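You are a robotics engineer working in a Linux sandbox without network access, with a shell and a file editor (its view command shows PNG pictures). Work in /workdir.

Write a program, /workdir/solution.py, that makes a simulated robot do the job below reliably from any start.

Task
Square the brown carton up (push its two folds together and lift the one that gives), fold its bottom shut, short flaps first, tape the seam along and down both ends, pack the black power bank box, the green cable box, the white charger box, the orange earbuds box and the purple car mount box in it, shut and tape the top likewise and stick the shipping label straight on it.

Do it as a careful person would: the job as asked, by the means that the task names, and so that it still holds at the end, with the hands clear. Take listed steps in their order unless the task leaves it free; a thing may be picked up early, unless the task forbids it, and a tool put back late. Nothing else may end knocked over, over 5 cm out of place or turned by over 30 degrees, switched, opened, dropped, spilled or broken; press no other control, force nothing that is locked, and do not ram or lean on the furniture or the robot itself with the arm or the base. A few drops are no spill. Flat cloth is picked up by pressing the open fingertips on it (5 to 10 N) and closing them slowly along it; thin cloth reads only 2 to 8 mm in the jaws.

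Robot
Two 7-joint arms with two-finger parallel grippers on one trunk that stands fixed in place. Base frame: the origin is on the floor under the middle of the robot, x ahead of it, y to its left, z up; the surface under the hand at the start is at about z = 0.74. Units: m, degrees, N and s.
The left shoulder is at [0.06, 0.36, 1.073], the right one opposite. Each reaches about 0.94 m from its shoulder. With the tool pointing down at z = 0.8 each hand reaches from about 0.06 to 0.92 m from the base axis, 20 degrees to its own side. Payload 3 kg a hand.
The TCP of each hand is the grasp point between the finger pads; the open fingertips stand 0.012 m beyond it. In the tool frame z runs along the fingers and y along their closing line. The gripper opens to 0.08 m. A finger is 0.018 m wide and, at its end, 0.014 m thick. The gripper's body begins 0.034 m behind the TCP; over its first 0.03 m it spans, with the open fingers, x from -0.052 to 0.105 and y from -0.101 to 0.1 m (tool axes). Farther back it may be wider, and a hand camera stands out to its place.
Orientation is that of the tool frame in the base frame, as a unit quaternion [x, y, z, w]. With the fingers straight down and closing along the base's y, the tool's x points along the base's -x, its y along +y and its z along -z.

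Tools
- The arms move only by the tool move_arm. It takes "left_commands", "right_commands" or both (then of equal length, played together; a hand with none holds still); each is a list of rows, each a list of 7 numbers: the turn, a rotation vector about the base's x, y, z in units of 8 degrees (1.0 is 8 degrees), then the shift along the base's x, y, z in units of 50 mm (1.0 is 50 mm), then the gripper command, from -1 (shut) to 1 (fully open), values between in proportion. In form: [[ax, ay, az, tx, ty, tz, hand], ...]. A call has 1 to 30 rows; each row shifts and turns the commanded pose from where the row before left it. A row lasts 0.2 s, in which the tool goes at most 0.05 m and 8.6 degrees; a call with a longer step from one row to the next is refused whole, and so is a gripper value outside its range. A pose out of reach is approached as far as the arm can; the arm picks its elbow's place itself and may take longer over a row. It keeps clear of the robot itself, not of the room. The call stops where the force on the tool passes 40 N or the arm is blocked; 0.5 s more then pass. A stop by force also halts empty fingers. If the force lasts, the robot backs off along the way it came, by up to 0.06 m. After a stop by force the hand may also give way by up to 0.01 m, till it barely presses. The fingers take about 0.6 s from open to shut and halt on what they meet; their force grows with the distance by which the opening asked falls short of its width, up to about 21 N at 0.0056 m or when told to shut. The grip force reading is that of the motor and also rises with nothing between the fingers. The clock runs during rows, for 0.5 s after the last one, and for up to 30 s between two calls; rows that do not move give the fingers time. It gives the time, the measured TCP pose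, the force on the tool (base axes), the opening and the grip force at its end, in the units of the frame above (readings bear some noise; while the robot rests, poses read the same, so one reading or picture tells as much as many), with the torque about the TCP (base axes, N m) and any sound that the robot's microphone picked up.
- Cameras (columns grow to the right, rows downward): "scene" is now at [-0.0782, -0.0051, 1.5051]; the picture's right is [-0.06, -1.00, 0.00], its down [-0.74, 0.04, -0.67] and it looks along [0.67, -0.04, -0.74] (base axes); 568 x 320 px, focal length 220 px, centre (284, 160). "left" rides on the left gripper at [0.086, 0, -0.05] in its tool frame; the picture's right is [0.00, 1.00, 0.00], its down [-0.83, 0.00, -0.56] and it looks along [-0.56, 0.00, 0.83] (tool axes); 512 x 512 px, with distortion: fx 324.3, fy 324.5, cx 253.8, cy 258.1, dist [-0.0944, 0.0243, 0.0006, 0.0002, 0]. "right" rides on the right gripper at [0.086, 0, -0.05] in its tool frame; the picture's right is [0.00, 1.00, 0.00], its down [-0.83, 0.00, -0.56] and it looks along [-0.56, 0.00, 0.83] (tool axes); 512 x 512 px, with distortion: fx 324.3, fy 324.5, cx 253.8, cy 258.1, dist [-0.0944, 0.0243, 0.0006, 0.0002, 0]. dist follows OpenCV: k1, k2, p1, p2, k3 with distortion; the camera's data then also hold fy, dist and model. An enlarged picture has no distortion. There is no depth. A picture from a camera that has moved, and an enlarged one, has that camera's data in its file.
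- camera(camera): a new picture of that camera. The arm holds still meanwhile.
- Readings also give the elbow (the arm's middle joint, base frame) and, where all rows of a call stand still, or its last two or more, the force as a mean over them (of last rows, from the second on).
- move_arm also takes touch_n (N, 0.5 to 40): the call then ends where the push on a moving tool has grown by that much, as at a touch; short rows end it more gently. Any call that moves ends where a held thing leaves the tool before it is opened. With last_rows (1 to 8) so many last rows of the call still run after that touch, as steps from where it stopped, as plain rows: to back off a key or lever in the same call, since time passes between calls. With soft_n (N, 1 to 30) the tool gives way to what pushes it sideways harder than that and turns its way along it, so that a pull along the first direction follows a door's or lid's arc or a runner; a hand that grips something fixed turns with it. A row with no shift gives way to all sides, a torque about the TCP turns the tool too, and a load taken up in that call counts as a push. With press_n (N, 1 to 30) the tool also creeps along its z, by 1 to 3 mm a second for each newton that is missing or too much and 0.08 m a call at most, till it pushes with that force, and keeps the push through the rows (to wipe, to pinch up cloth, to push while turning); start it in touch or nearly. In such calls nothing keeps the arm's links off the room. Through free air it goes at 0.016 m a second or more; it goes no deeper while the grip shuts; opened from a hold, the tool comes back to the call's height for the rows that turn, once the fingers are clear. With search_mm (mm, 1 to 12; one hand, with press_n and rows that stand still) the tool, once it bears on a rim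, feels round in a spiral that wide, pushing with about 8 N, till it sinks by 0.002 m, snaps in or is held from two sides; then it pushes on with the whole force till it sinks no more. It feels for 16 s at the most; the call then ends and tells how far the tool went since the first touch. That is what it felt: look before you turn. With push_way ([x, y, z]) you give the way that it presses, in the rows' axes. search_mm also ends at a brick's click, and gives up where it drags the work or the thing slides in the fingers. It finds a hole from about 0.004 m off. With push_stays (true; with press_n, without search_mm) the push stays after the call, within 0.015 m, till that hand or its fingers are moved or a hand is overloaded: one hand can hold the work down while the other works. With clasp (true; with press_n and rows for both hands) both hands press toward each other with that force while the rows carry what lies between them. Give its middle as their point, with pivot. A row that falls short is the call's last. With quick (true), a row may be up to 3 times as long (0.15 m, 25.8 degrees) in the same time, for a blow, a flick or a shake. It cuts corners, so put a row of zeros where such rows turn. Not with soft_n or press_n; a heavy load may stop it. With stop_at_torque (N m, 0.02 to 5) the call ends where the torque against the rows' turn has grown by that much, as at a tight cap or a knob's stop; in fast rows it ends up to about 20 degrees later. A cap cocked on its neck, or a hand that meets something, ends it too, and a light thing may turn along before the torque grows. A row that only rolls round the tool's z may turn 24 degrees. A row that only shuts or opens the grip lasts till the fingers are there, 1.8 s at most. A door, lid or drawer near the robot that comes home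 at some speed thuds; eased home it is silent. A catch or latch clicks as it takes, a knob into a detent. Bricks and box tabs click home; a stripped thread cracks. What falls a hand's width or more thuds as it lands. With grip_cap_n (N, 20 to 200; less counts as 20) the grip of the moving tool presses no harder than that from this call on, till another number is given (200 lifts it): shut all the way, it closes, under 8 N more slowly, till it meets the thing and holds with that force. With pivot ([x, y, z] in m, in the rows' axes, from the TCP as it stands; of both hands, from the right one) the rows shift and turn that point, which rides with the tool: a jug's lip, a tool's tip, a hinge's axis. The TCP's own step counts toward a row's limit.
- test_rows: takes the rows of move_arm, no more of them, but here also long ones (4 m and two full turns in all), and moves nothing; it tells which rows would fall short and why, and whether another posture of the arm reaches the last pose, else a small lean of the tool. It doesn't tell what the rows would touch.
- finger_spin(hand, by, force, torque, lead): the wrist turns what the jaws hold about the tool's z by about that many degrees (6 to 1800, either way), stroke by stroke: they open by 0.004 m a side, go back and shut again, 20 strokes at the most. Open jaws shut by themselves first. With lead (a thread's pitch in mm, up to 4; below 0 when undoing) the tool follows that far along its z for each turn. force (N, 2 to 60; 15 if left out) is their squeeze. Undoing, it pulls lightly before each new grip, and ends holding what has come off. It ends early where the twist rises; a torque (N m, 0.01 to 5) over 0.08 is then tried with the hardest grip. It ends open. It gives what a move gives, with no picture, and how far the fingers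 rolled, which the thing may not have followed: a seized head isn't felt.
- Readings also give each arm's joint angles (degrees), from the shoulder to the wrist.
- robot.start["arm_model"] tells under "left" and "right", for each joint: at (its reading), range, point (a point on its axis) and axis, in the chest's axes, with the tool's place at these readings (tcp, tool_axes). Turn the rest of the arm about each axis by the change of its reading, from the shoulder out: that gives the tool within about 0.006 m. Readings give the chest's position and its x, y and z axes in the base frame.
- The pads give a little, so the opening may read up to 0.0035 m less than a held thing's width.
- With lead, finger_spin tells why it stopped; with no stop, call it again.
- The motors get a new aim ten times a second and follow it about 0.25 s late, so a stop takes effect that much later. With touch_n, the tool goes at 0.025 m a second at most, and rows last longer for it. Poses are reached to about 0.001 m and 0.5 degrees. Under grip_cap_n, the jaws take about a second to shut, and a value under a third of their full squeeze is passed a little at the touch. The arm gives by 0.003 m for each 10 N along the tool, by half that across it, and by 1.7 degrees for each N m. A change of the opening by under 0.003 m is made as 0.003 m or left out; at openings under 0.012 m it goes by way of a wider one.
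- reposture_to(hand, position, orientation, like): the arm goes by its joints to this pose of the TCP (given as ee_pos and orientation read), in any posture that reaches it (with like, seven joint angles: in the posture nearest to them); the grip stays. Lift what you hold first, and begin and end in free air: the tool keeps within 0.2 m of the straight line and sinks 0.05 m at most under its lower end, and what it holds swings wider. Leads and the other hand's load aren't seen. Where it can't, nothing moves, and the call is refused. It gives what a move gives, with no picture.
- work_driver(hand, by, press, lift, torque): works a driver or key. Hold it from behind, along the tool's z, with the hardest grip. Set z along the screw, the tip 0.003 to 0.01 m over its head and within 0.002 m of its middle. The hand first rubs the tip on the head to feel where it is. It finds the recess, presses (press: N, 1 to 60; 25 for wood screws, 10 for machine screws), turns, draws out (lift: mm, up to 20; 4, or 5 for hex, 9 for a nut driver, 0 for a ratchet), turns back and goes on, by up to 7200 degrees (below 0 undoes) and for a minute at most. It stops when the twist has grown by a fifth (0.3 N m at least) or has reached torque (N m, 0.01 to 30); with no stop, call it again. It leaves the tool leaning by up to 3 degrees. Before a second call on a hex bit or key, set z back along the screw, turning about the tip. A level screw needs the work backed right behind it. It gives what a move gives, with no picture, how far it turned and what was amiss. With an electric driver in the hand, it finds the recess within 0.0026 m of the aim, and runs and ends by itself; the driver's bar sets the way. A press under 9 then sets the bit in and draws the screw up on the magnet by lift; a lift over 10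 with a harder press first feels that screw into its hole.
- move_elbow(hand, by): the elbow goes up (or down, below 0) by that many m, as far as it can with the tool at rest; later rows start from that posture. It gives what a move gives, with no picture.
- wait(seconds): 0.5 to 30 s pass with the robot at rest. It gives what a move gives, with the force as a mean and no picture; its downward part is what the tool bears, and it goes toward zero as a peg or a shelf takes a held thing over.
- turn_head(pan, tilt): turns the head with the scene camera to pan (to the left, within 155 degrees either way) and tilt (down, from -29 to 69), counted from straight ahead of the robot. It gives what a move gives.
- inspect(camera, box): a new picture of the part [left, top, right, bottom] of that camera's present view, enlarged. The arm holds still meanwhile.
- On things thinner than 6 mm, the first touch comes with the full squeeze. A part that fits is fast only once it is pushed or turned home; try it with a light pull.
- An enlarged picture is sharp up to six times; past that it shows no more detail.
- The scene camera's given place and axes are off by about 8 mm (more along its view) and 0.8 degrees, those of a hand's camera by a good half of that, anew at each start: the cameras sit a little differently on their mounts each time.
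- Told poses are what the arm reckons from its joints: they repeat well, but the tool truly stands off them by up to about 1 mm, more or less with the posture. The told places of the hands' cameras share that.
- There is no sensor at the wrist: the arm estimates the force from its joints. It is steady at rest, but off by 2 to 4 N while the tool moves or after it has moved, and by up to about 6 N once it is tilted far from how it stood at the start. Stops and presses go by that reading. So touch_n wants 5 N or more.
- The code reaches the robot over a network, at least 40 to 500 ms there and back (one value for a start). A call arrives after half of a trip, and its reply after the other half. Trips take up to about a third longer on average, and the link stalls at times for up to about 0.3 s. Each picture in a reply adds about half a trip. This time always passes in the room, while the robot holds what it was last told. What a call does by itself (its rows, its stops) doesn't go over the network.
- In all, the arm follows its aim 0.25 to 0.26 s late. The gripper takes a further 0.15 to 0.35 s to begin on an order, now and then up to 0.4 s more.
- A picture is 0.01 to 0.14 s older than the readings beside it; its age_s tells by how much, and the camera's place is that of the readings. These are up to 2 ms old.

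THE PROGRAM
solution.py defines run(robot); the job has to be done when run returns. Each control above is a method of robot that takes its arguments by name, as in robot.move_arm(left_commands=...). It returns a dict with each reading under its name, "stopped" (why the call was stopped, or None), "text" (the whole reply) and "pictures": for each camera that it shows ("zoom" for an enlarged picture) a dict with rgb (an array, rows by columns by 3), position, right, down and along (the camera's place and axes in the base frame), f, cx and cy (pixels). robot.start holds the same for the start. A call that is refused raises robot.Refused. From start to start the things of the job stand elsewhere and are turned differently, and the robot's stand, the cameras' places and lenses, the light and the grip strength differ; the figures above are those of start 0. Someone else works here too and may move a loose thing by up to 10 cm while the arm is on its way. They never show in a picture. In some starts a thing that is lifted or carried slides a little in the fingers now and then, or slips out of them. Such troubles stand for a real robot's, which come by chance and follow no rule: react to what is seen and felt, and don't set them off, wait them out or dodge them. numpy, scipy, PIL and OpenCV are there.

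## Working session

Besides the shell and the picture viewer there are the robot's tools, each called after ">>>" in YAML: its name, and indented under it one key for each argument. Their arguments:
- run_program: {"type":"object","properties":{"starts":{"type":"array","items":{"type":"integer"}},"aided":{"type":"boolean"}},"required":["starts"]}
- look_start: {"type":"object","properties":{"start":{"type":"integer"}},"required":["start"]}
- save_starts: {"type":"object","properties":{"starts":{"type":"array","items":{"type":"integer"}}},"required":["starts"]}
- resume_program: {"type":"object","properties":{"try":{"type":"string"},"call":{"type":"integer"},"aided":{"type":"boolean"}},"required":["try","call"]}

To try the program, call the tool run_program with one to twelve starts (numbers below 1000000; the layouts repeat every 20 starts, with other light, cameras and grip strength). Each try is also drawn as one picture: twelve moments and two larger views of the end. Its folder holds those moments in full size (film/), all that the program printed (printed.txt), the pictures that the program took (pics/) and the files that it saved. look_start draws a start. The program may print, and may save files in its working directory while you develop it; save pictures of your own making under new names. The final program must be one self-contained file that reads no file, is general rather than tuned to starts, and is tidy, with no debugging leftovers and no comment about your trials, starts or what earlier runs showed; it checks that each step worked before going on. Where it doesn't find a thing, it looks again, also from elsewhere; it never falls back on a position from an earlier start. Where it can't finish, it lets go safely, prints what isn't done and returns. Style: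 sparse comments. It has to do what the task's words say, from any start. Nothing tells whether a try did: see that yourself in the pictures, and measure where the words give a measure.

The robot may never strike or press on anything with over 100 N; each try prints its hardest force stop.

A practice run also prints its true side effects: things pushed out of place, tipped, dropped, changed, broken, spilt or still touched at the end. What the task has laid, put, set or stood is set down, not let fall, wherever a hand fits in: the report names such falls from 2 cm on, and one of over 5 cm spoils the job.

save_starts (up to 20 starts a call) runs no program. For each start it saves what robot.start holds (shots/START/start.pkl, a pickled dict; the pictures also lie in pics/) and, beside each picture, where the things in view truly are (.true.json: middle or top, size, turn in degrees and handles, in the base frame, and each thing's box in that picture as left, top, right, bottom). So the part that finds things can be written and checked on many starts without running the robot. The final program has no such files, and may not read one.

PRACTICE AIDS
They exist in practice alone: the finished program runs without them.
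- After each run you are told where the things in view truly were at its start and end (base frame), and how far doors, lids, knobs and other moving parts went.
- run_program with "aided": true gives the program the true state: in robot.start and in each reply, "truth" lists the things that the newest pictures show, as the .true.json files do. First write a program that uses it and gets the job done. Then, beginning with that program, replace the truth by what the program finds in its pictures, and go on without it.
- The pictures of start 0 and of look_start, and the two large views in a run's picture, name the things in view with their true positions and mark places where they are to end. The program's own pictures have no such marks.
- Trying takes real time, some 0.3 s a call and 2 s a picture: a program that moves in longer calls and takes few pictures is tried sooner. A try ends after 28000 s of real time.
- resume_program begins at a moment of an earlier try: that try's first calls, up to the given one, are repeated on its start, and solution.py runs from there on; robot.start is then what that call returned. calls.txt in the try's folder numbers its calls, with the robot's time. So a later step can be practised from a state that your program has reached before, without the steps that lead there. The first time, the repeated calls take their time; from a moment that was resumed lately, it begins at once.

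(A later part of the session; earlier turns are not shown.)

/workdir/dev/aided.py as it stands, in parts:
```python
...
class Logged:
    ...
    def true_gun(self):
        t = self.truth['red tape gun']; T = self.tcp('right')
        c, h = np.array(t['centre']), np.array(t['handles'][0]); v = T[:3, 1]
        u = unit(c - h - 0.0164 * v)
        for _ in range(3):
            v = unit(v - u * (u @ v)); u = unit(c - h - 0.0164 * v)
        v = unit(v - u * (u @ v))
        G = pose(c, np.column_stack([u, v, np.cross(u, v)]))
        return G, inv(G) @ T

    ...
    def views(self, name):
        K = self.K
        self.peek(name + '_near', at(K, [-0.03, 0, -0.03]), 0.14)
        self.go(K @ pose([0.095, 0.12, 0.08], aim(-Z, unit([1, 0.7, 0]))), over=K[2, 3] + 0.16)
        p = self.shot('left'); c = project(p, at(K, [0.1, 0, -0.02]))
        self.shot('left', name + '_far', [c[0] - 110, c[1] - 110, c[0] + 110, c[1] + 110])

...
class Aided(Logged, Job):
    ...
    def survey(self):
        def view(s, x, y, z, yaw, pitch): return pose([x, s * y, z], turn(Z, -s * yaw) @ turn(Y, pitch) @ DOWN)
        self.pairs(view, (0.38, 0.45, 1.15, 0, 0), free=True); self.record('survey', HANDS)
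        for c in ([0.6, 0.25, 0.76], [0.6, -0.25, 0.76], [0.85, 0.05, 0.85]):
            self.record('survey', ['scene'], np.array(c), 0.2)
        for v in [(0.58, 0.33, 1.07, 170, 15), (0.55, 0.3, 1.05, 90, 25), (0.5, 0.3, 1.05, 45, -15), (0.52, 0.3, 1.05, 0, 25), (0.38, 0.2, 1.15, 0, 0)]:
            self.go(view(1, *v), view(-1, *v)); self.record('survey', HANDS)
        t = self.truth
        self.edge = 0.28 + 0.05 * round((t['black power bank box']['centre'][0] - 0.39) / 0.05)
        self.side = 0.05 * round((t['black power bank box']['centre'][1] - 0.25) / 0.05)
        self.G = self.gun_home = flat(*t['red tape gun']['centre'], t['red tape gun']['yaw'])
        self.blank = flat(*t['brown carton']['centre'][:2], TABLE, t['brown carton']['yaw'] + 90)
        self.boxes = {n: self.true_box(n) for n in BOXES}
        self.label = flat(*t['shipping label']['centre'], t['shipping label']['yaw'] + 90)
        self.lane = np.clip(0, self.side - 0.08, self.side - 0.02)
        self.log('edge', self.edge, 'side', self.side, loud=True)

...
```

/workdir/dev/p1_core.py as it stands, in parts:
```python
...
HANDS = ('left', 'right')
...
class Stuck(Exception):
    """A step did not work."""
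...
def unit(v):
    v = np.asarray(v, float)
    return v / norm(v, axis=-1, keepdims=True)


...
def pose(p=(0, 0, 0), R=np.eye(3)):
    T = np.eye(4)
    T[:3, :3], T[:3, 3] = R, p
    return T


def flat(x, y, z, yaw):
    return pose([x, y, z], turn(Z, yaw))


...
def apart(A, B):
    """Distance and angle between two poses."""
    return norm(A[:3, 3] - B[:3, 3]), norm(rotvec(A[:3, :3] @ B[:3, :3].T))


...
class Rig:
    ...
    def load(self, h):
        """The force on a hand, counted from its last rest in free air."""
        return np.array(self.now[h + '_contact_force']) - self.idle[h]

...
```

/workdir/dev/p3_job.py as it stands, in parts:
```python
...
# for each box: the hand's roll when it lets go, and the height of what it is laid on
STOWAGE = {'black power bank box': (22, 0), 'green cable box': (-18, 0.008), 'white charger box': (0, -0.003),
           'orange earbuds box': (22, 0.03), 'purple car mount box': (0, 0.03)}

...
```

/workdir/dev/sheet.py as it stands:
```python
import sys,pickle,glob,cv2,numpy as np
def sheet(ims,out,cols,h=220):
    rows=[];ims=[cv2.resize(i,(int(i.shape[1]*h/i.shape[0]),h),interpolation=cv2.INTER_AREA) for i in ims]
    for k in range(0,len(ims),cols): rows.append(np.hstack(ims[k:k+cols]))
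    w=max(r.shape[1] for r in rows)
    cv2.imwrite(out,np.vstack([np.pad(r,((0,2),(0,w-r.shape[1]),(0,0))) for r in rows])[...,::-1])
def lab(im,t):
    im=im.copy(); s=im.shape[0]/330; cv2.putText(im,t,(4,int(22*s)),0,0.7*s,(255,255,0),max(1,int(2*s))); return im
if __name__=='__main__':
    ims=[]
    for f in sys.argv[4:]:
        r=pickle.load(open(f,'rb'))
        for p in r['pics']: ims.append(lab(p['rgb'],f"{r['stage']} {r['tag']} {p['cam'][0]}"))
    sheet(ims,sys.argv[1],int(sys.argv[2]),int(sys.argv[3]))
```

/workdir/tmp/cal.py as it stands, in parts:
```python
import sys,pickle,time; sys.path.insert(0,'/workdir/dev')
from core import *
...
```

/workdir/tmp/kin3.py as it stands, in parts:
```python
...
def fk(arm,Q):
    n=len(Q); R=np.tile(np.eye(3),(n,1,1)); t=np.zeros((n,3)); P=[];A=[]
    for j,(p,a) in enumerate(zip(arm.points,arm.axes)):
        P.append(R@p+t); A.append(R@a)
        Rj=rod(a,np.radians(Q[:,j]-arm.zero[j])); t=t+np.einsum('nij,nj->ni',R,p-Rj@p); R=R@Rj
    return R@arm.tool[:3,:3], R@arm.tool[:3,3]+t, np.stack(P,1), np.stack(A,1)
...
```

View /workdir/tmp/m.png

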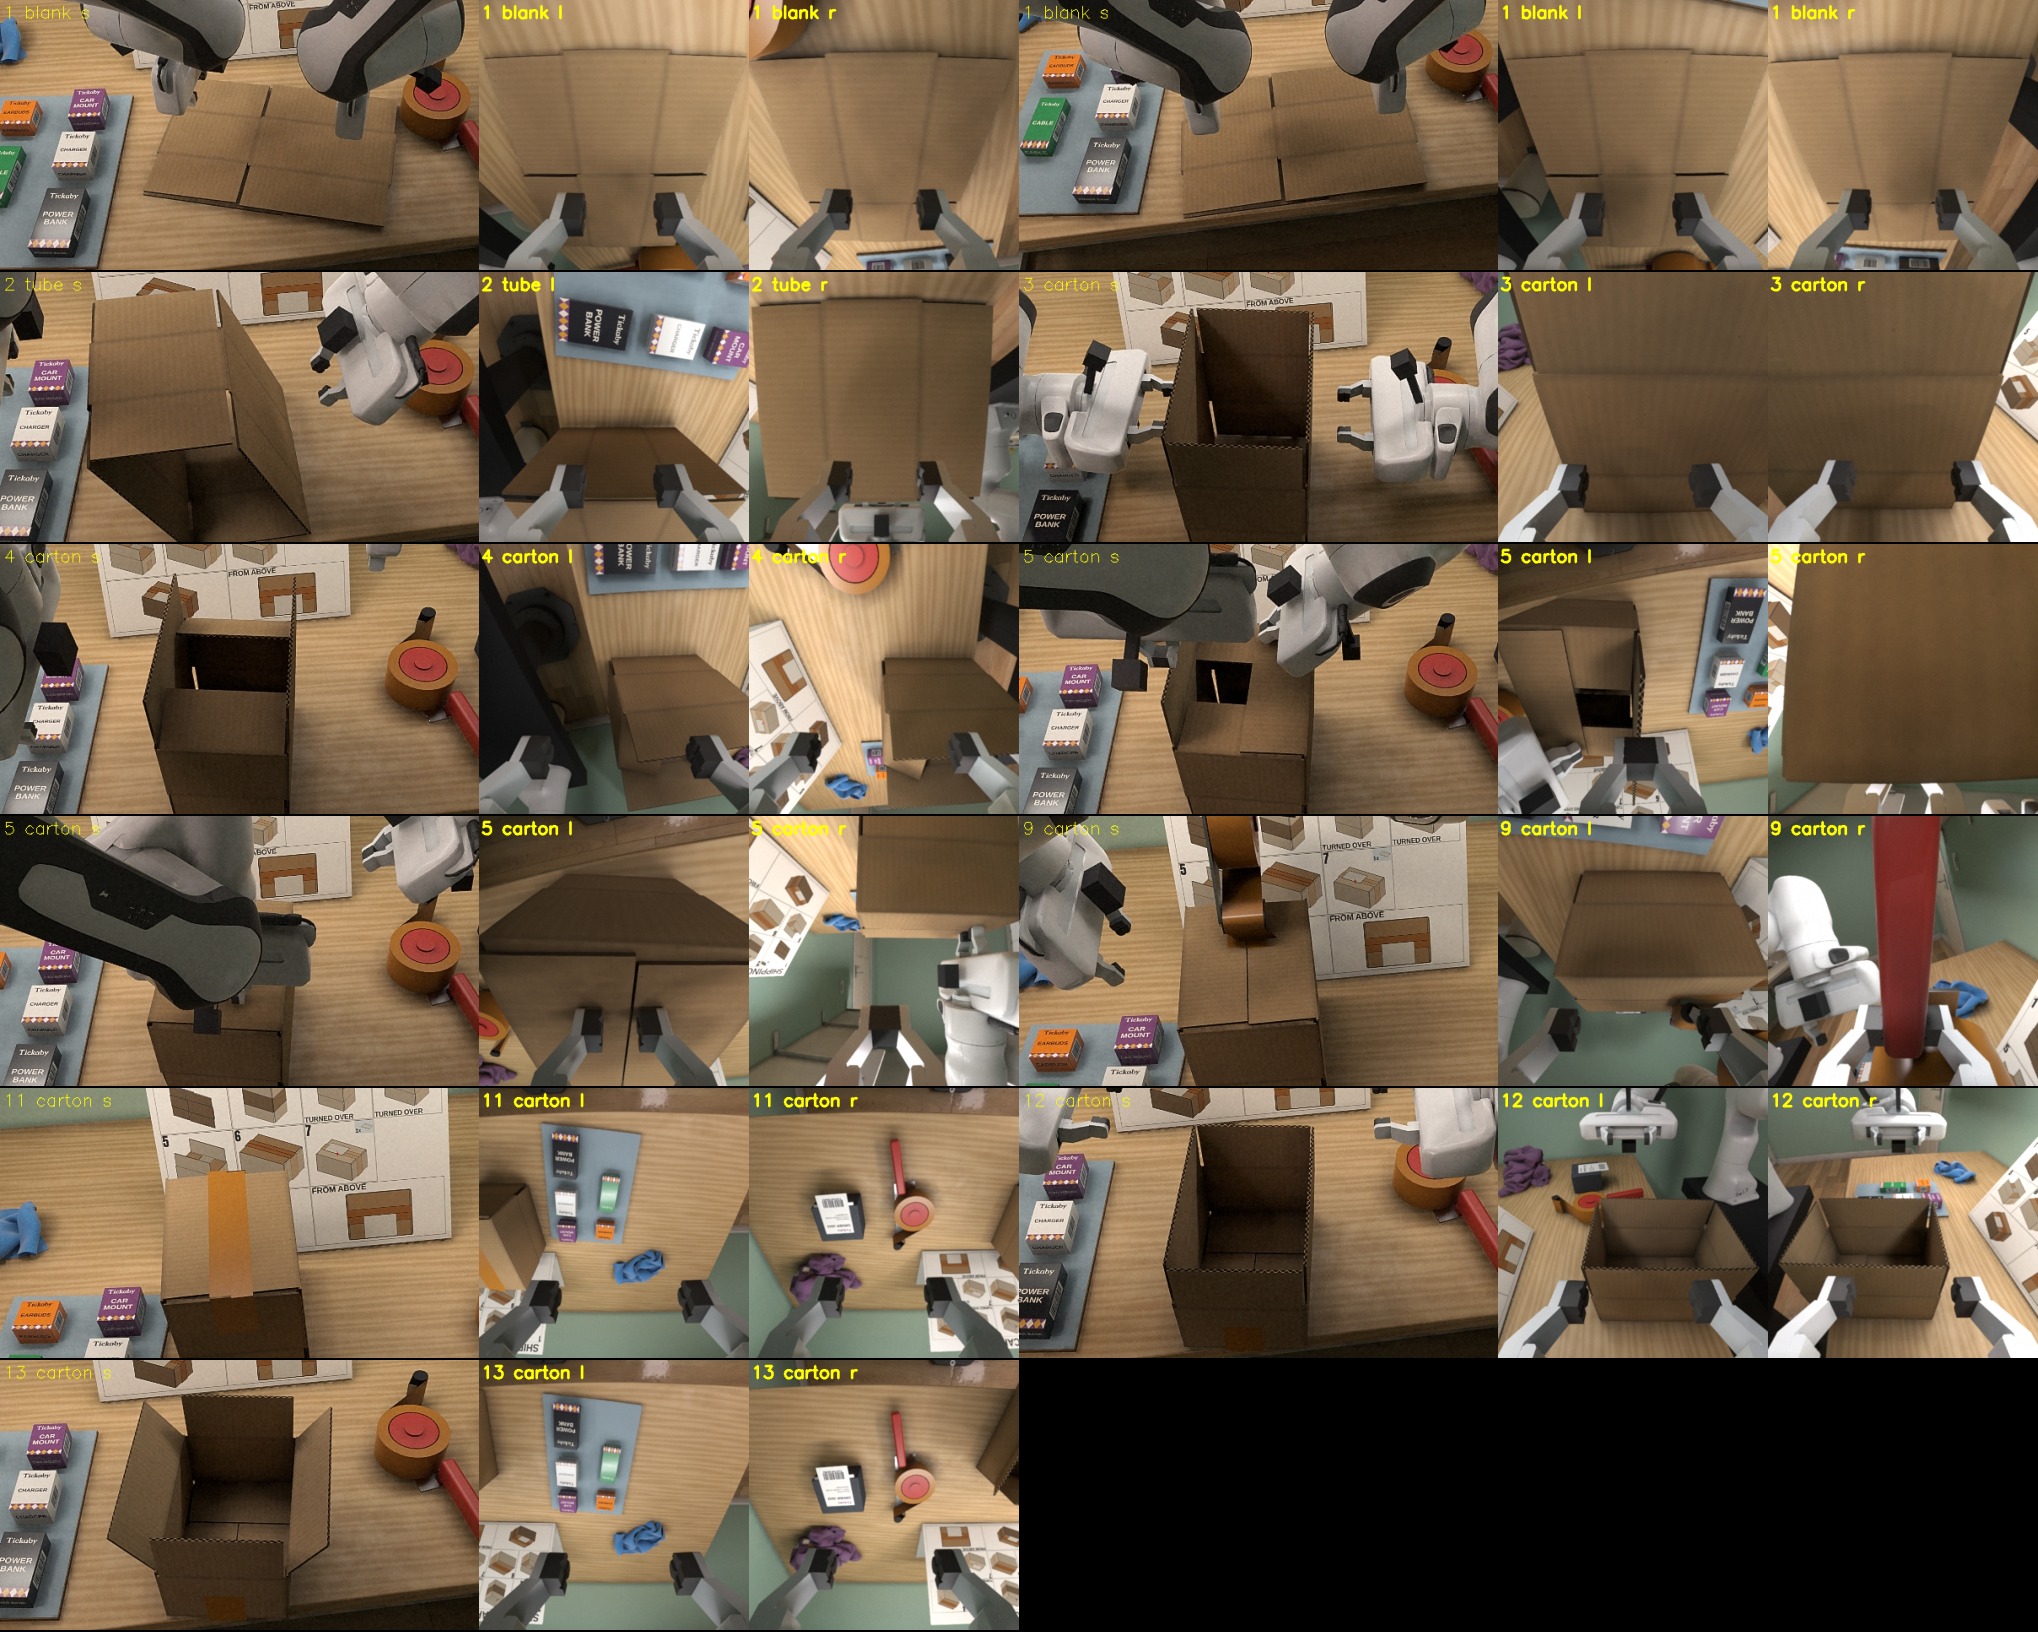

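```bash
cd /workdir; cd runs/090_start32; python3 ../../dev/sheet.py ../../tmp/m.png 6 270 $(ls rec_* | grep -E 'gun|label' | sed -n '1,2p;4,6p;15,18p') $(ls rec_* | grep -E 'box' | sed -n '1,2p;5,6p;9,10p') $(ls rec_* | grep -E 'carton' | sed -n '13,18p')
```

```text
(no output)
```

View /workdir/tmp/m.png

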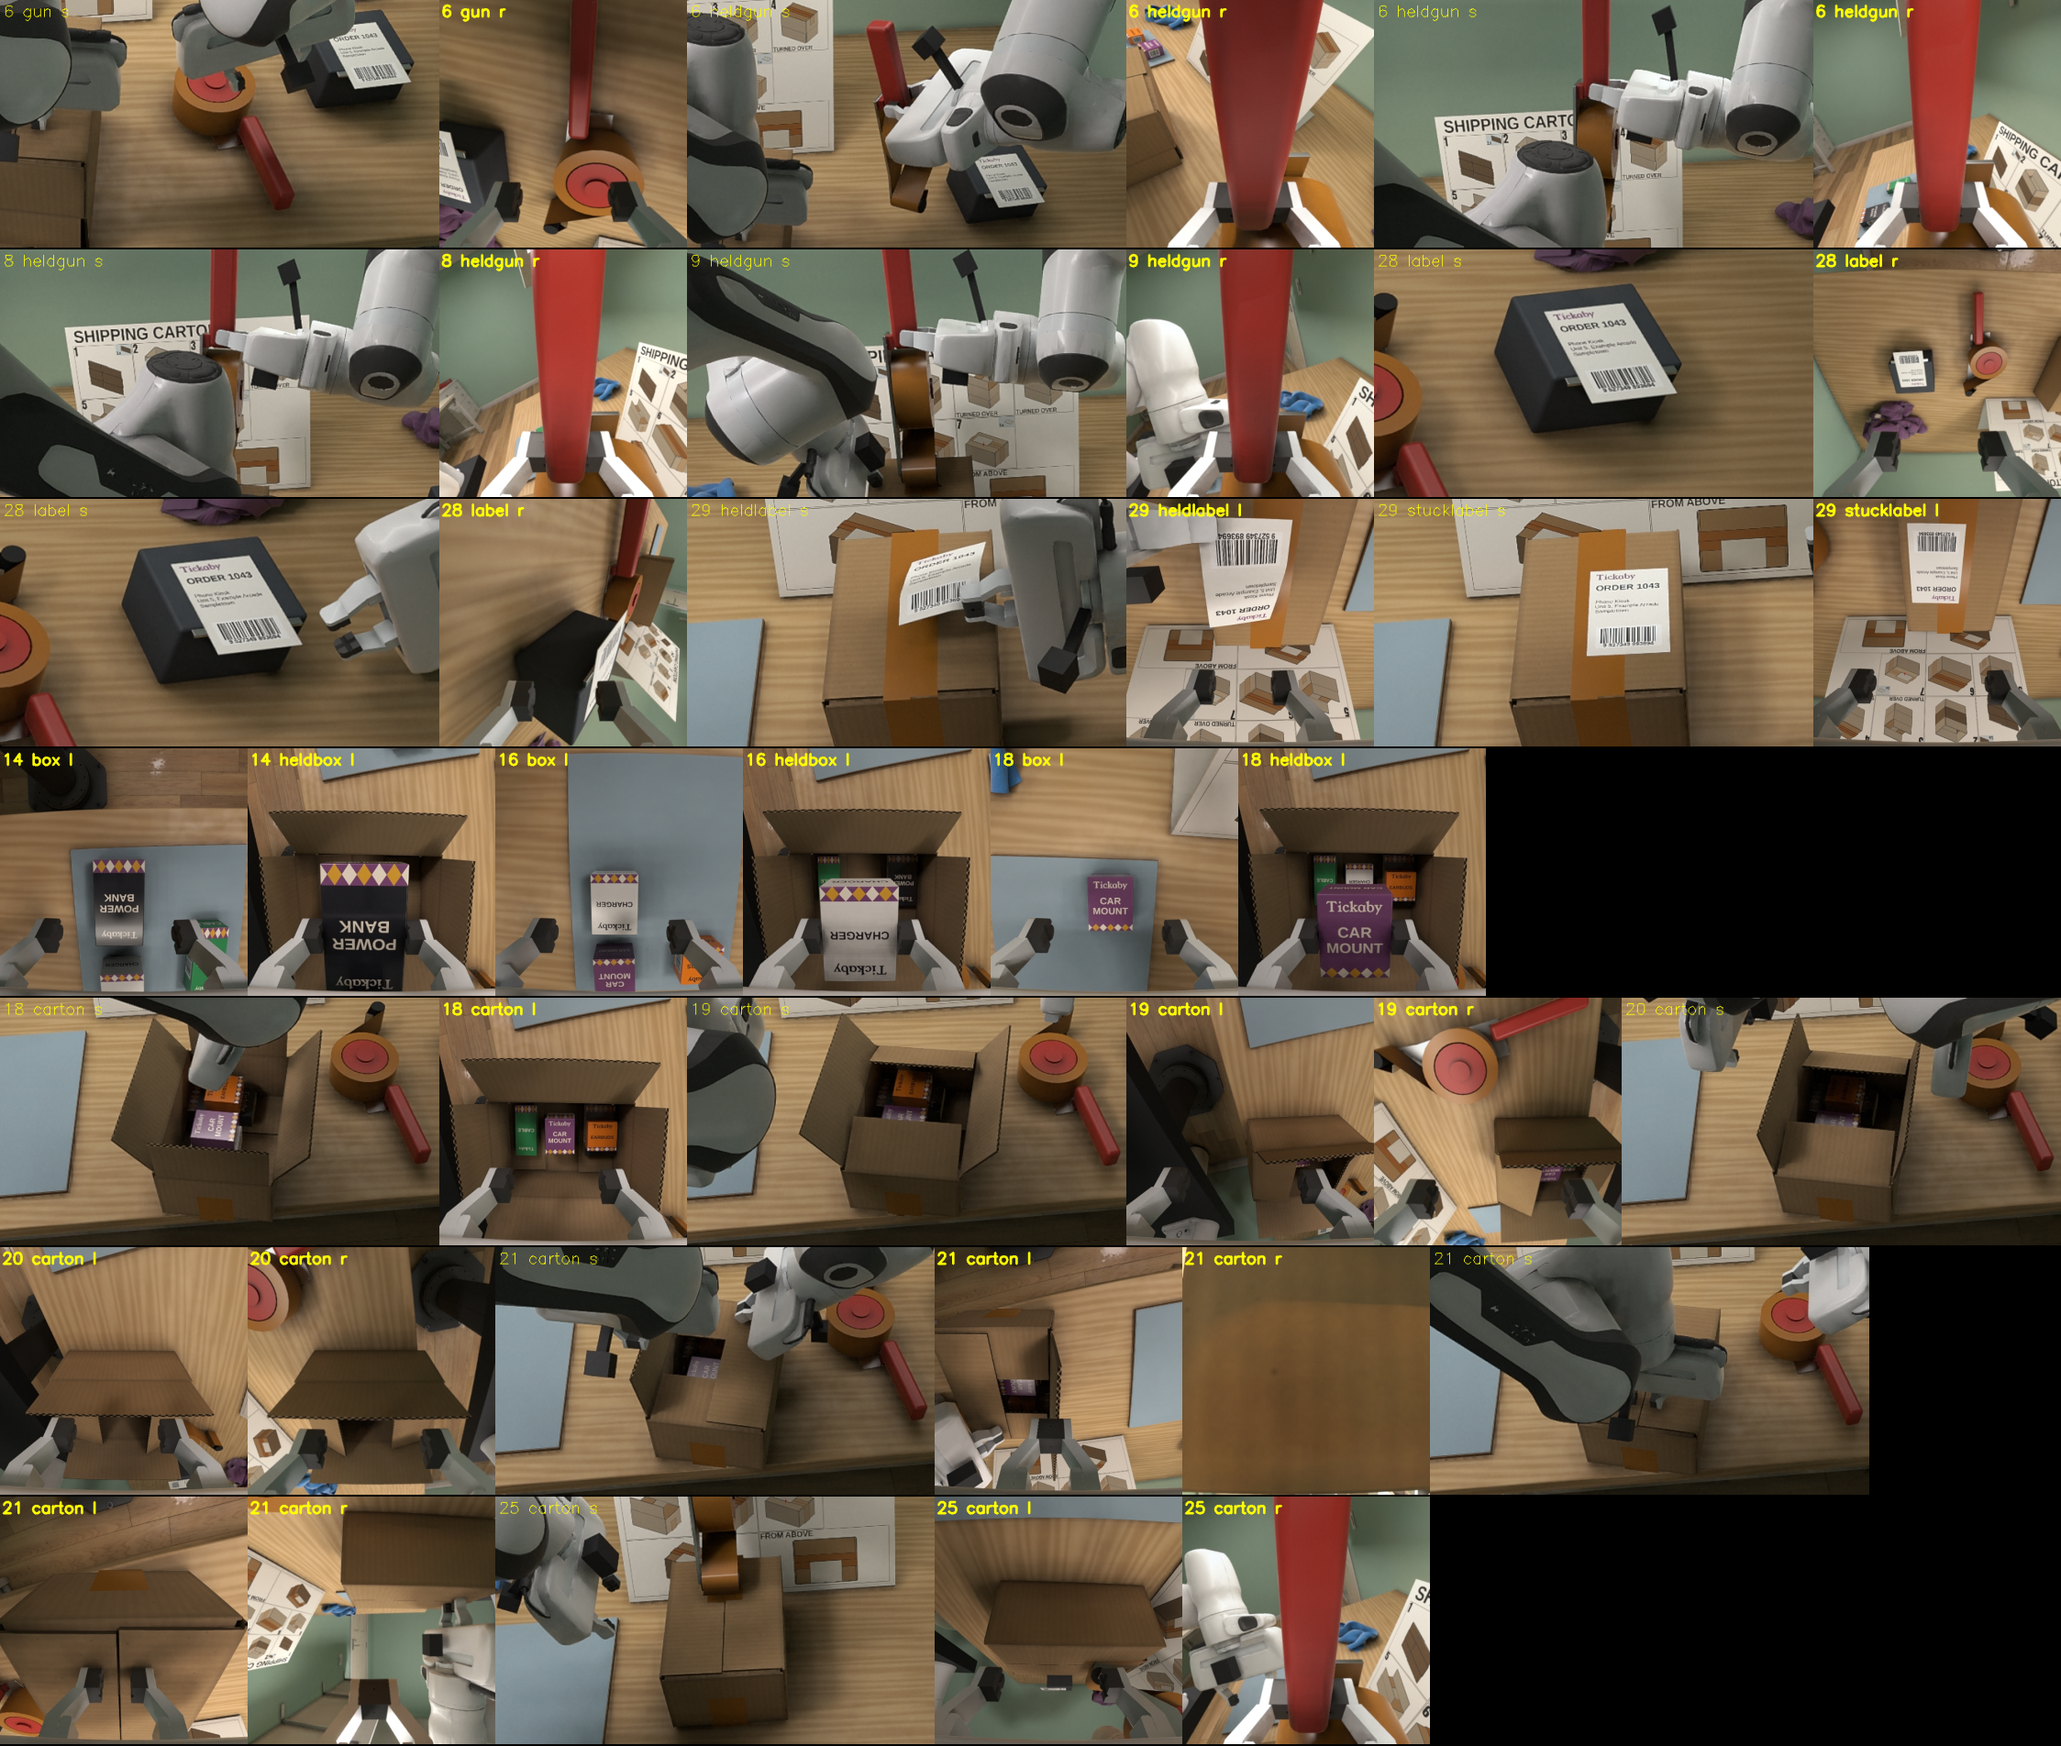

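```bash
cd /workdir; cat > tmp/a.py <<'E'
import sys,pickle,glob; sys.path.insert(0,'dev')
import numpy as np
np.set_printoptions(precision=4,suppress=True)
for f in ['rec_029_blank','rec_050_carton','rec_384_carton']:
    r=pickle.load(open(f'runs/090_start21/{f}.pkl','rb')); print(f, r['guess'][:3,3])
    for n,t in r['truth'].items():
        if n.startswith('brown') or f=='rec_029_blank' and not n.endswith('box'): print('  ',n,{k:v for k,v in t.items() if k not in('name','call','box','boxes','in_picture')})
p=r['pics'][0]; print({k:(v.shape if k=='rgb' else v) for k,v in p.items()})
print({k:(v.shape if k=='rgb' else v) for k,v in r['pics'][1].items() if k!='tcp'})
E
python3 tmp/a.py | cut -c1-330
```

```text
rec_029_blank [0.46  0.045 0.74 ]
   brown carton {'centre': [0.463, 0.045, 0.742], 'size': [0.22, 0.101, 0.004], 'yaw': -89.0, 'tilt': 0, 'foot_top_z': [0.74, 0.743]}
   brown carton inside {'top': [0.418, 0.044, 0.818], 'size': [0.208, 0.138], 'yaw': -89.0}
   shipping label {'centre': [0.555, -0.501, 0.815], 'size': [0.076, 0.114, 0.0], 'yaw': -86.0, 'tilt': 0, 'foot_top_z': [0.814, 0.816]}
   brown carton back wall {'centre': [0.465, -0.105, 0.751], 'moves': 'turns', 'axis': [-1.0, -0.02, 0.0], 'pivot': [0.467, -0.215, 0.749], 'now': 178.0, 'shut_open': [90.0, 0.0]}
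   brown carton left bottom flap {'centre': [0.377, 0.078, 0.748], 'handles': [[0.348, 0.054, 0.749]], 'moves': 'turns', 'axis': [0.02, -1.0, 0.03], 'pivot': [0.415, 0.079, 0.748], 'now': 0.0, 'shut_open': [90.0, 0.0]}
   brown carton left wall {'centre': [0.462, 0.08, 0.748], 'moves': 'turns', 'axis': [-1.0, -0.02, 0.0], 'pivot': [0.463, 0.005, 0.749], 'now': 2.0, 'shut_open': [90.0, 0.0]}
   brown carton right top flap {'centre': [0.55, -0.139, 0.744], 'handles': [[0.58, -0.139, 0.744]], 'moves': 'turns', 'axis': [0.02, -1.0, 0.03], 'pivot': [0.512, -0.14, 0.744], 'now': 0.0, 'shut_open': [90.0, 0.0]}
   brown carton right wall {'centre': [0.465, -0.141, 0.744], 'moves': 'turns', 'axis': [-1.0, -0.02, 0.0], 'pivot': [0.464, -0.065, 0.743], 'now': 2.0, 'shut_open': [90.0, 0.0]}
   brown carton right bottom flap {'centre': [0.381, -0.142, 0.744], 'handles': [[0.35, -0.118, 0.744]], 'moves': 'turns', 'axis': [-0.02, 1.0, -0.03], 'pivot': [0.419, -0.141, 0.744], 'now': -0.0, 'shut_open': [90.0, 0.0]}
   brown carton back bottom flap {'centre': [0.376, -0.107, 0.751], 'handles': [[0.347, -0.143, 0.751]], 'moves': 'turns', 'axis': [0.02, -1.0, 0.0], 'pivot': [0.414, -0.106, 0.751], 'now': 0.0, 'shut_open': [90.0, 0.0]}
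   brown carton left top flap {'centre': [0.547, 0.081, 0.748], 'handles': [[0.577, 0.081, 0.748]], 'moves': 'turns', 'axis': [-0.02, 1.0, -0.03], 'pivot': [0.509, 0.08, 0.748], 'now': 0.0, 'shut_open': [90.0, 0.0]}
rec_050_carton [ 0.45  -0.02   0.917]
   brown carton {'centre': [0.463, 0.057, 0.866], 'size': [0.22, 0.101, 0.004], 'yaw': 170.0, 'tilt': 90, 'foot_top_z': [0.816, 0.917]}
   brown carton inside {'top': [0.45, -0.019, 0.911], 'size': [0.208, 0.138], 'yaw': 170.0}
   brown carton back top flap {'centre': [0.436, -0.094, 0.778], 'handles': [[0.435, -0.095, 0.748]], 'moves': 'turns', 'axis': [0.99, -0.17, 0.0], 'pivot': [0.436, -0.094, 0.816], 'now': -0.0, 'shut_open': [90.0, 0.0]}
   brown carton back wall {'centre': [0.436, -0.094, 0.866], 'moves': 'turns', 'axis': [0.0, 0.0, 1.0], 'pivot': [0.327, -0.074, 0.866], 'now': 90.4, 'shut_open': [90.0, 0.0]}
   brown carton left bottom flap {'centre': [0.559, -0.038, 0.951], 'handles': [[0.555, -0.062, 0.981]], 'moves': 'turns', 'axis': [-0.18, -0.98, 0.0], 'pivot': [0.559, -0.038, 0.913], 'now': 0.0, 'shut_open': [90.0, 0.0]}
   brown carton front top flap {'centre': [0.463, 0.057, 0.778], 'handles': [[0.463, 0.057, 0.748]], 'moves': 'turns', 'axis': [-0.99, 0.17, 0.0], 'pivot': [0.463, 0.057, 0.816], 'now': 0.1, 'shut_open': [90.0, 0.0]}
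   brown carton left wall {'centre': [0.559, -0.038, 0.866], 'moves': 'turns', 'axis': [0.0, 0.0, 1.0], 'pivot': [0.544, -0.112, 0.866], 'now': 89.6, 'shut_open': [90.0, 0.0]}
   brown carton back bottom flap {'centre': [0.436, -0.094, 0.955], 'handles': [[0.4, -0.088, 0.985]], 'moves': 'turns', 'axis': [-0.99, 0.17, 0.0], 'pivot': [0.436, -0.094, 0.917], 'now': 0.0, 'shut_open': [90.0, 0.0]}
   brown carton front bottom flap {'centre': [0.463, 0.057, 0.955], 'handles': [[0.498, 0.051, 0.985]], 'moves': 'turns', 'axis': [0.99, -0.17, 0.0], 'pivot': [0.463, 0.057, 0.917], 'now': 0.1, 'shut_open': [90.0, 0.0]}
   brown carton left top flap {'centre': [0.559, -0.038, 0.782], 'handles': [[0.559, -0.038, 0.752]], 'moves': 'turns', 'axis': [0.18, 0.98, 0.0], 'pivot': [0.559, -0.038, 0.82], 'now': 0.0, 'shut_open': [90.0, 0.0]}
rec_384_carton [0.6018 0.0632 0.843 ]
   brown carton {'centre': [0.605, 0.14, 0.792], 'size': [0.22, 0.101, 0.004], 'yaw': -2.0, 'tilt': 90, 'foot_top_z': [0.742, 0.843]}
   brown carton inside {'top': [0.603, 0.064, 0.748], 'size': [0.208, 0.138], 'yaw': -2.0}
   brown carton front top flap {'centre': [0.604, 0.102, 0.843], 'handles': [[0.603, 0.072, 0.843]], 'moves': 'turns', 'axis': [1.0, -0.03, 0.0], 'pivot': [0.605, 0.14, 0.843], 'now': 90.1, 'shut_open': [90.0, 0.0]}
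   brown carton left top flap {'centre': [0.531, 0.066, 0.839], 'handles': [[0.561, 0.066, 0.839]], 'moves': 'turns', 'axis': [0.01, 1.0, 0.0], 'pivot': [0.493, 0.067, 0.839], 'now': 89.8, 'shut_open': [90.0, 0.0]}
{'position': array([-0.0841, -0.0099,  1.498 ]), 'right': array([-0.1222, -0.9925,  0.    ]), 'down': array([-0.7912,  0.0974, -0.6038]), 'along': array([ 0.5993, -0.0738, -0.7971]), 'f': 890.3, 'cx': 435.2, 'cy': 295.4, 'age_s': 0.03, 'rgb': (320, 568, 3), 'cam': 'scene', 'tcp': array([[1., 0., 0., 0.],
       [0., 1., 0., 0.],
       [0., 0., 1., 0.],
       [0., 0., 0., 1.]])}
{'position': array([0.3331, 0.3798, 1.1801]), 'right': array([ 0.0019,  1.    , -0.0027]), 'down': array([ 0.8267, -0.0001,  0.5627]), 'along': array([ 0.5627, -0.0033, -0.8267]), 'f': 324.3, 'cx': 253.8, 'cy': 258.1, 'fy': 324.5, 'dist': array([-0.0944,  0.0243,  0.0006,  0.0002,  0.    ]), 'model': 'radial', 'age_s': 0.04, 'rg
```

```bash
cd /workdir; cat > dev/p2_vision.py <<'E'
from p1_core import *

TABLE = 0.74
END, SIDE, HINGE, TOP = 0.1138, 0.0787, 0.077, 0.0025
ROLLER = np.array([0.1415, -0.0505, 0])
BOXES = {'black power bank box': (0.056, 0.1, 0.028), 'green cable box': (0.042, 0.1, 0.024),
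         'white charger box': (0.052, 0.07, 0.034), 'orange earbuds box': (0.052, 0.052, 0.03),
         'purple car mount box': (0.05, 0.062, 0.034)}
CAMERAS = (*HANDS, 'scene')


class View:
    """A picture with its camera's place; fix is the shift and turn by which the camera sits off its mount."""

    def __init__(self, camera, picture, fix=np.zeros(6)):
        self.camera, self.rgb = camera, picture['rgb']
        self.size = np.array(self.rgb.shape[1::-1])
        self.f = np.array([picture['f'], picture.get('fy') or picture['f']])
        self.centre = np.array([picture['cx'], picture['cy']]) - 0.5
        self.dist = np.zeros(5) if picture.get('dist') is None else np.array(picture['dist'], float)
        self.told = pose(picture['position'], np.column_stack([picture[k] for k in ('right', 'down', 'along')]))
        self.log = cv2.GaussianBlur(np.log(self.rgb.astype(np.float32) + 12), (0, 0), 0.7)
        self.mend(fix)

    def mend(self, fix):
        self.pose = self.told @ pose(fix[:3], Rotation.from_rotvec(fix[3:]).as_matrix())
        self.origin = self.pose[:3, 3]

    def pixels(self, points):
        """Where points show; those far out of the picture get a place outside it."""
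        x, y, z = np.moveaxis((points - self.origin) @ self.pose[:3, :3], -1, 0)
        x, y = np.clip([x, y] / np.maximum(z, 1e-4), -1.7, 1.7)
        (k1, k2, p1, p2, _), r = self.dist, x * x + y * y
        s = 1 + r * (k1 + r * k2)
        return np.stack([x * s + 2 * p1 * x * y + p2 * (r + 2 * x * x), y * s + 2 * p2 * x * y + p1 * (r + 2 * y * y)], -1) * self.f + self.centre

    def rays(self, pixels):
        xy = cv2.undistortPoints(((pixels - self.centre) / self.f)[:, None], np.eye(3), self.dist)[:, 0]
        return unit(np.c_[xy, np.ones(len(xy))])

    def shows(self, pixels, margin=2):
        return ((pixels > margin) & (pixels < self.size - 1 - margin)).all(-1)

    def sample(self, pixels):
        """Log colours at pixels (rows, columns, 2); not a number outside the picture."""
        return cv2.remap(self.log, pixels.astype(np.float32), None, cv2.INTER_LINEAR, borderValue=(np.nan,) * 3)


def calibrate(views):
    """How each camera sits off its mount: rays to features that two views share have to meet."""
    def features(view):
        found, looks = sift.detectAndCompute(cv2.cvtColor(view.rgb, cv2.COLOR_RGB2GRAY), None)
        if len(found) < 8:
            return np.zeros((2, 3)), np.zeros((2, 128))
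        return view.rays(np.array([k.pt for k in found])), np.sqrt(looks / looks.sum(1, keepdims=True))

    def meet(a, ra, b, rb):
        n, d = np.cross(ra, rb), b - a
        s = np.sum(n * n, 1) + 1e-12
        ta, tb = (np.sum(np.cross(d, r) * n, 1) / s for r in (rb, ra))
        return np.sum(d * n, 1) / np.sqrt(s) / (np.hypot(ta, tb) + 1e-9), ta, tb

    def placed(poses, index, rays):
        return poses[index, :3, 3], np.einsum('nij,nj->ni', poses[index, :3, :3], rays)

    def misses(x):
        for view in views:
            view.mend(x.reshape(3, 6)[CAMERAS.index(view.camera)])
        poses = np.array([view.pose for view in views])
        return meet(*placed(poses, first, ra), *placed(poses, second, rb))[0]

    sift, pairs = cv2.SIFT_create(1200, contrastThreshold=0.015, enable_precise_upscale=True), []
    seen = [features(view) for view in views]
    for i, j in combinations(range(len(views)), 2):
        A, B, alike = views[i].told, views[j].told, seen[i][1] @ seen[j][1].T
        best, top = alike.argmax(1), np.partition(alike, -2)[:, -2:]
        ok = (alike.argmax(0)[best] == np.arange(len(best))) & (1 - top[:, 1] < 0.7 * (1 - top[:, 0]))
        ra, rb = seen[i][0][ok], seen[j][0][best[ok]]
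        miss, ta, tb = meet(A[:3, 3], ra @ A[:3, :3].T, B[:3, 3], rb @ B[:3, :3].T)
        ok = (abs(miss) < 0.03) & (np.minimum(ta, tb) > 0.17) & (ta < 2)
        if apart(A, B)[0] > 0.04 and ok.sum() >= 6:
            pairs += [(i, j, a, b, min(1, 5 / np.sqrt(ok.sum()))) for a, b in zip(ra[ok], rb[ok])]
    if len(pairs) < 200:
        raise Stuck('the cameras share too little to be calibrated')
    first, second, ra, rb, weight = map(np.array, zip(*pairs))
    x, spread = np.zeros(18), np.repeat([0.003, 0.005, 0.003, 0.005, 0.006, 0.009], 3)
    for scale in (0.01, 0.004, 0.002, 0.0015):
        def costs(x):
            e = misses(x) / scale
            return np.r_[weight * np.sign(e) * np.sqrt(np.log1p(e * e)), x / spread]
        x = least_squares(costs, x, x_scale=spread, max_nfev=8).x
    misses(x)
    return dict(zip(CAMERAS, x.reshape(3, 6)))


class Eyes(Rig):
    pass
E
cat > dev/data.py <<'E'
import sys,pickle,glob,os,time; sys.path.insert(0,'/workdir/dev')
from p2_vision import *
from sheet import sheet,lab
np.set_printoptions(precision=4,suppress=True,linewidth=200)
RUNS=sorted(d for d in glob.glob('/workdir/runs/0[89]*_start*')+glob.glob('/workdir/runs/1*_start*') if len(glob.glob(d+'/rec_*survey.pkl'))>=8)
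def recs(run,tag): return [dict(pickle.load(open(f,'rb')),file=f) for f in sorted(glob.glob(f'{run}/rec_*_{tag}.pkl'))]
def fix_of(run):
    f=run+'/fix.pkl'
    if not os.path.exists(f): pickle.dump(calibrate([View(p['cam'],p) for r in recs(run,'survey') for p in r['pics']]),open(f,'wb'))
    return pickle.load(open(f,'rb'))
def views_of(r,fix): return [View(p['cam'],p,fix[p['cam']]) for p in r['pics']]
def survey_of(run):
    fix=fix_of(run); R=recs(run,'survey'); t={}
    for r in R: t.update(r['truth'])
    return [v for r in R for v in views_of(r,fix)],t
def tag(run): return run[-11:].split('/')[-1].replace('_start','.')
E
cat > tmp/a.py <<'E'
import sys; sys.path.insert(0,'/workdir/dev')
from data import *
for run in RUNS:
    t=time.time(); f=fix_of(run); print(tag(run),round(time.time()-t,1),*[np.round(f[c]*[1e3,1e3,1e3,57.3,57.3,57.3],1) for c in CAMERAS])
E
python3 tmp/a.py
```

```text
087.20 2.2 [-4.7  0.3  4.3  0.1  0.6  0.4] [ 0.6  7.2  5.1  0.1 -0.3  0.1] [ 3.9 -4.5 -2.6  0.2 -0.4  0.3]
087.23 2.1 [ 0.9 -3.4  5.7 -0.7  0.1  0.1] [ 3.7 -3.3  0.8  0.1 -0.3 -0.3] [ 0.4 -2.6 -3.3  0.1 -0.2 -0.7]
087.24 1.9 [ 0.2  0.3 -3.6 -0.5 -0.1  0.2] [-0.8  5.4 -5.5  0.8 -0.1  0.2] [ 2.1 -0.4 -1.2 -0.2  0.5 -0.1]
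087.29 2.3 [ 5.1  0.2 -0.5  0.2  0.5  0.3] [ 5.  -1.5 -3.2  0.  -0.2  0.4] [-5.5  4.5 -9.1  0.3  0.1 -0.9]
087.35 1.8 [ 1.  -4.   2.1  0.5 -0.3 -0.1] [-0.7  1.9 -7.1  0.1 -0.  -0.3] [ 5.1 -1.   8.2 -0.2 -0.7  0.5]
087.38 2.1 [ 2.5 -0.4 -0.8  0.1  0.1  0. ] [ 5.4 -4.8  3.4  0.   0.3 -0.1] [-8.1 -1.5  6.8 -0.7 -0.5 -0.8]
088.23 2.0 [ 1.1 -3.   6.  -0.7  0.1  0.1] [ 3.9 -3.2  0.9  0.1 -0.3 -0.3] [ 2.3 -1.5 -1.8  0.2 -0.3 -0.7]
088.29 2.3 [ 5.2 -0.1 -0.1  0.2  0.4  0.3] [ 5.3 -1.9 -2.9  0.  -0.2  0.4] [-4.9  2.4 -9.4  0.2  0.  -0.9]
088.35 2.0 [ 1.  -3.8  2.3  0.5 -0.3 -0.1] [-0.5  1.8 -7.4  0.1 -0.1 -0.2] [ 4.7  0.2  8.  -0.1 -0.7  0.5]
088.38 2.0 [ 2.6 -0.7 -1.   0.   0.1 -0. ] [ 5.2 -4.6  3.   0.   0.3 -0.1] [-10.   -1.    5.7  -0.7  -0.4  -0.9]
090.21 2.3 [-4.1  0.3  2.   0.4 -0.   0.1] [-1.4 -0.2 -2.1  0.1  0.  -0.2] [ 6.  -2.2  3.1  0.3  0.4  0.6]
090.22 1.9 [ 3.3  0.9  0.4 -0.5 -0.3  0. ] [-4.3 -0.7 -7.1  0.5  0.3 -0.2] [-2.1  0.9 -4.5  0.5  0.5  0.4]
090.25 2.2 [ 1.6 -5.5 -2.5 -0.2 -0.4  0.2] [-1.4  0.5  7.5 -0.3 -0.2 -0.1] [ 2.9 -4.3 10.7  0.1  0.1 -0.4]
090.26 2.1 [-2.1 -3.   5.7 -0.1  0.1  0.6] [ 0.3  3.8 -9.2 -0.1  0.2  0.2] [-2.5 -7.3  3.4 -0.2  0.2 -0.4]
090.27 2.3 [-0.1  2.3 -5.7 -0.4  0.1 -0.3] [ 1.8 -1.6 -5.9  0.4  0.5 -0.5] [  3.6  -0.5 -13.6  -0.2   0.2  -0. ]
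090.30 2.3 [-0.9 -7.7 -3.  -0.2 -0.2  0.4] [-3.6 -1.  -6.2  0.8 -0.3 -0.2] [ 4.1  0.5  8.2 -0.  -0.2  0.2]
090.31 2.1 [ 3.8  1.1 -4.   0.2 -0.2  0.4] [ 3.   0.8  0.1 -0.1  0.2  0.1] [-0.5 -6.3 -3.8  0.3 -0.6  0.1]
090.32 2.3 [  3.9  -0.8 -10.    0.2   0.   -0.4] [-2.7 -2.7  3.6  0.   0.1  0.1] [-1.3 -0.   2.1 -1.  -0.4  0.4]
090.43 2.1 [-1.1  6.6 -8.3  0.2 -0.3 -0.2] [-5.   0.7  1.   0.2 -0.4  0. ] [-4.  -6.2 13.4 -0.1  0.2 -0.2]
090.44 2.0 [ 1.  -0.4 10.1  0.1 -0.2  0.2] [ 3.2  0.1 -3.7  0.2  0.1  0.1] [ 1.3  5.4  9.4 -0.   0.1 -1.3]
090.55 2.1 [-1.9  4.1  0.4 -0.3  0.  -0.1] [-0.   0.8  2.2 -0.1  0.1  0.6] [-1.9  1.8 18.8  0.2  0.  -0.2]
090.57 2.1 [ 2.9 -1.9  5.  -0.2 -0.2 -0.4] [  1.2   2.3 -10.7  -0.2  -0.1   0.2] [ 3.4  5.4  7.3  0.3 -0.5 -0.4]
```

```bash
cd /workdir; cat > tmp/a.py <<'E'
import sys; sys.path.insert(0,'/workdir/dev')
from data import *
ims=[]; C={}
for run in RUNS:
    if '088' in run: continue
    V,t=survey_of(run)
    if len(ims)<1: sheet([lab(v.rgb,str(i)) for i,v in enumerate(V)],'tmp/m2.png',5,300)
    ims+= [lab(V[2].rgb,tag(run)),V[3].rgb]
    G=flat(*t['red tape gun']['centre'],t['red tape gun']['yaw'])
    g=np.stack(np.meshgrid(np.linspace(-1,1,7),np.linspace(-1,1,7)),-1)
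    def patch(T,a,b): return at(T,np.dstack([g*[a,b],np.zeros((7,7))]))
    P={n[:6]:patch(flat(*t[n]['centre'][:2],t[n]['foot_top_z'][1],t[n]['yaw']),BOXES[n][0]*.4,BOXES[n][1]*.4) for n in BOXES}
    P['handle']=patch(G@pose([-.085,-.016,.016]),.05,.006); P['ring']=patch(G@pose([.036,.0095+.044,.026]),.012,.003); P['hub']=patch(G@pose([.036,.0095,.028]),.02,.02)
    P['label']=patch(flat(*t['shipping label']['centre'],0),.025,.025)
    c=t['black power bank box']['centre']; P['mat']=patch(pose([c[0]+.0,c[1]+.11,.748]),.012,.02)
    c=t['brown carton']['centre']; P['carton']=patch(pose([c[0],c[1],.75]),.04,.04)
    xy=np.stack(np.meshgrid(np.arange(.5,.85,.01),np.arange(-.6,.6,.01)),-1); TP=np.dstack([xy,np.full(xy.shape[:2],.74)])
    for k,v in enumerate(V):
        if k not in (0,1,2,3): continue
        tb=np.nanmedian(v.sample(v.pixels(TP)).reshape(-1,3),0); C.setdefault(('table',v.camera=='scene'),[]).append(tb)
        for n,p in P.items():
            s=v.sample(v.pixels(p)).reshape(-1,3)
            if not np.isnan(s).any(): C.setdefault((n,v.camera=='scene'),[]).append(np.median(s,0)-(tb if len(sys.argv)>1 else 0))
sheet(ims,'tmp/m.png',6,170)
for k in sorted(C):
    a=np.array(C[k]); f=np.c_[a[:,1],a[:,0]-a[:,1],a[:,2]-a[:,1]]
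    print(k,len(a),'med',np.median(f,0).round(2),'lo',f.min(0).round(2),'hi',f.max(0).round(2))
E
python3 tmp/a.py
```

```text
('black ', False) 18 med [ 4.92  0.03 -0.01] lo [ 4.28 -0.02 -0.06] hi [5.27 0.11 0.02]
('black ', True) 16 med [4.53 0.03 0.01] lo [ 4.29 -0.   -0.04] hi [4.96 0.09 0.04]
('carton', False) 9 med [ 4.98  0.22 -0.31] lo [ 4.81  0.19 -0.32] hi [ 5.1   0.24 -0.27]
('carton', True) 24 med [ 4.82  0.24 -0.3 ] lo [ 4.57  0.2  -0.34] hi [ 5.16  0.27 -0.28]
('green ', False) 18 med [ 5.19 -0.45 -0.29] lo [ 4.97 -0.64 -0.39] hi [ 5.34 -0.01 -0.08]
('green ', True) 18 med [ 5.05 -0.74 -0.43] lo [ 4.92 -0.81 -0.48] hi [ 5.23 -0.69 -0.4 ]
('handle', False) 18 med [ 4.76  0.62 -0.04] lo [ 4.42  0.55 -0.1 ] hi [ 4.95  0.74 -0.02]
('handle', True) 18 med [ 4.49  0.75 -0.06] lo [ 4.32  0.62 -0.11] hi [ 4.66  0.81 -0.03]
('hub', False) 18 med [ 4.6   0.82 -0.07] lo [ 4.19  0.64 -0.13] hi [ 4.83  0.9  -0.03]
('hub', True) 18 med [ 4.37  0.9  -0.09] lo [ 4.2   0.85 -0.14] hi [ 4.53  0.96 -0.05]
('label', False) 18 med [ 5.56  0.   -0.01] lo [ 5.28 -0.   -0.06] hi [5.58 0.06 0.  ]
('label', True) 17 med [ 5.45  0.02 -0.02] lo [ 5.32 -0.01 -0.07] hi [5.55 0.06 0.  ]
('mat', False) 18 med [ 5.12 -0.08  0.05] lo [ 4.89 -0.14  0.02] hi [ 5.39 -0.05  0.09]
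('mat', True) 15 med [ 5.12 -0.08  0.06] lo [ 4.94 -0.11  0.02] hi [ 5.3  -0.05  0.07]
('orange', False) 18 med [ 4.98  0.47 -0.81] lo [ 4.78  0.34 -0.98] hi [ 5.2   0.55 -0.54]
('orange', True) 18 med [ 4.98  0.52 -0.99] lo [ 4.84  0.35 -1.07] hi [ 5.17  0.61 -0.61]
('purple', False) 18 med [4.76 0.34 0.23] lo [4.54 0.27 0.14] hi [5.04 0.39 0.29]
('purple', True) 18 med [4.65 0.42 0.32] lo [4.45 0.33 0.25] hi [4.86 0.5  0.41]
('ring', False) 18 med [ 5.01  0.38 -0.59] lo [ 4.61  0.29 -0.7 ] hi [ 5.17  0.44 -0.36]
('ring', True) 18 med [ 4.83  0.4  -0.69] lo [ 4.69  0.37 -0.75] hi [ 5.04  0.45 -0.61]
('table', False) 36 med [ 5.07  0.19 -0.27] lo [ 4.68  0.06 -0.35] hi [ 5.29  0.27 -0.19]
('table', True) 36 med [ 4.98  0.2  -0.29] lo [ 4.8   0.1  -0.35] hi [ 5.19  0.27 -0.24]
('white ', False) 18 med [ 5.46  0.01 -0.01] lo [ 5.3  -0.03 -0.05] hi [5.58 0.05 0.  ]
('white ', True) 18 med [ 5.48  0.02 -0.02] lo [ 5.35 -0.   -0.06] hi [5.58 0.07 0.01]
```

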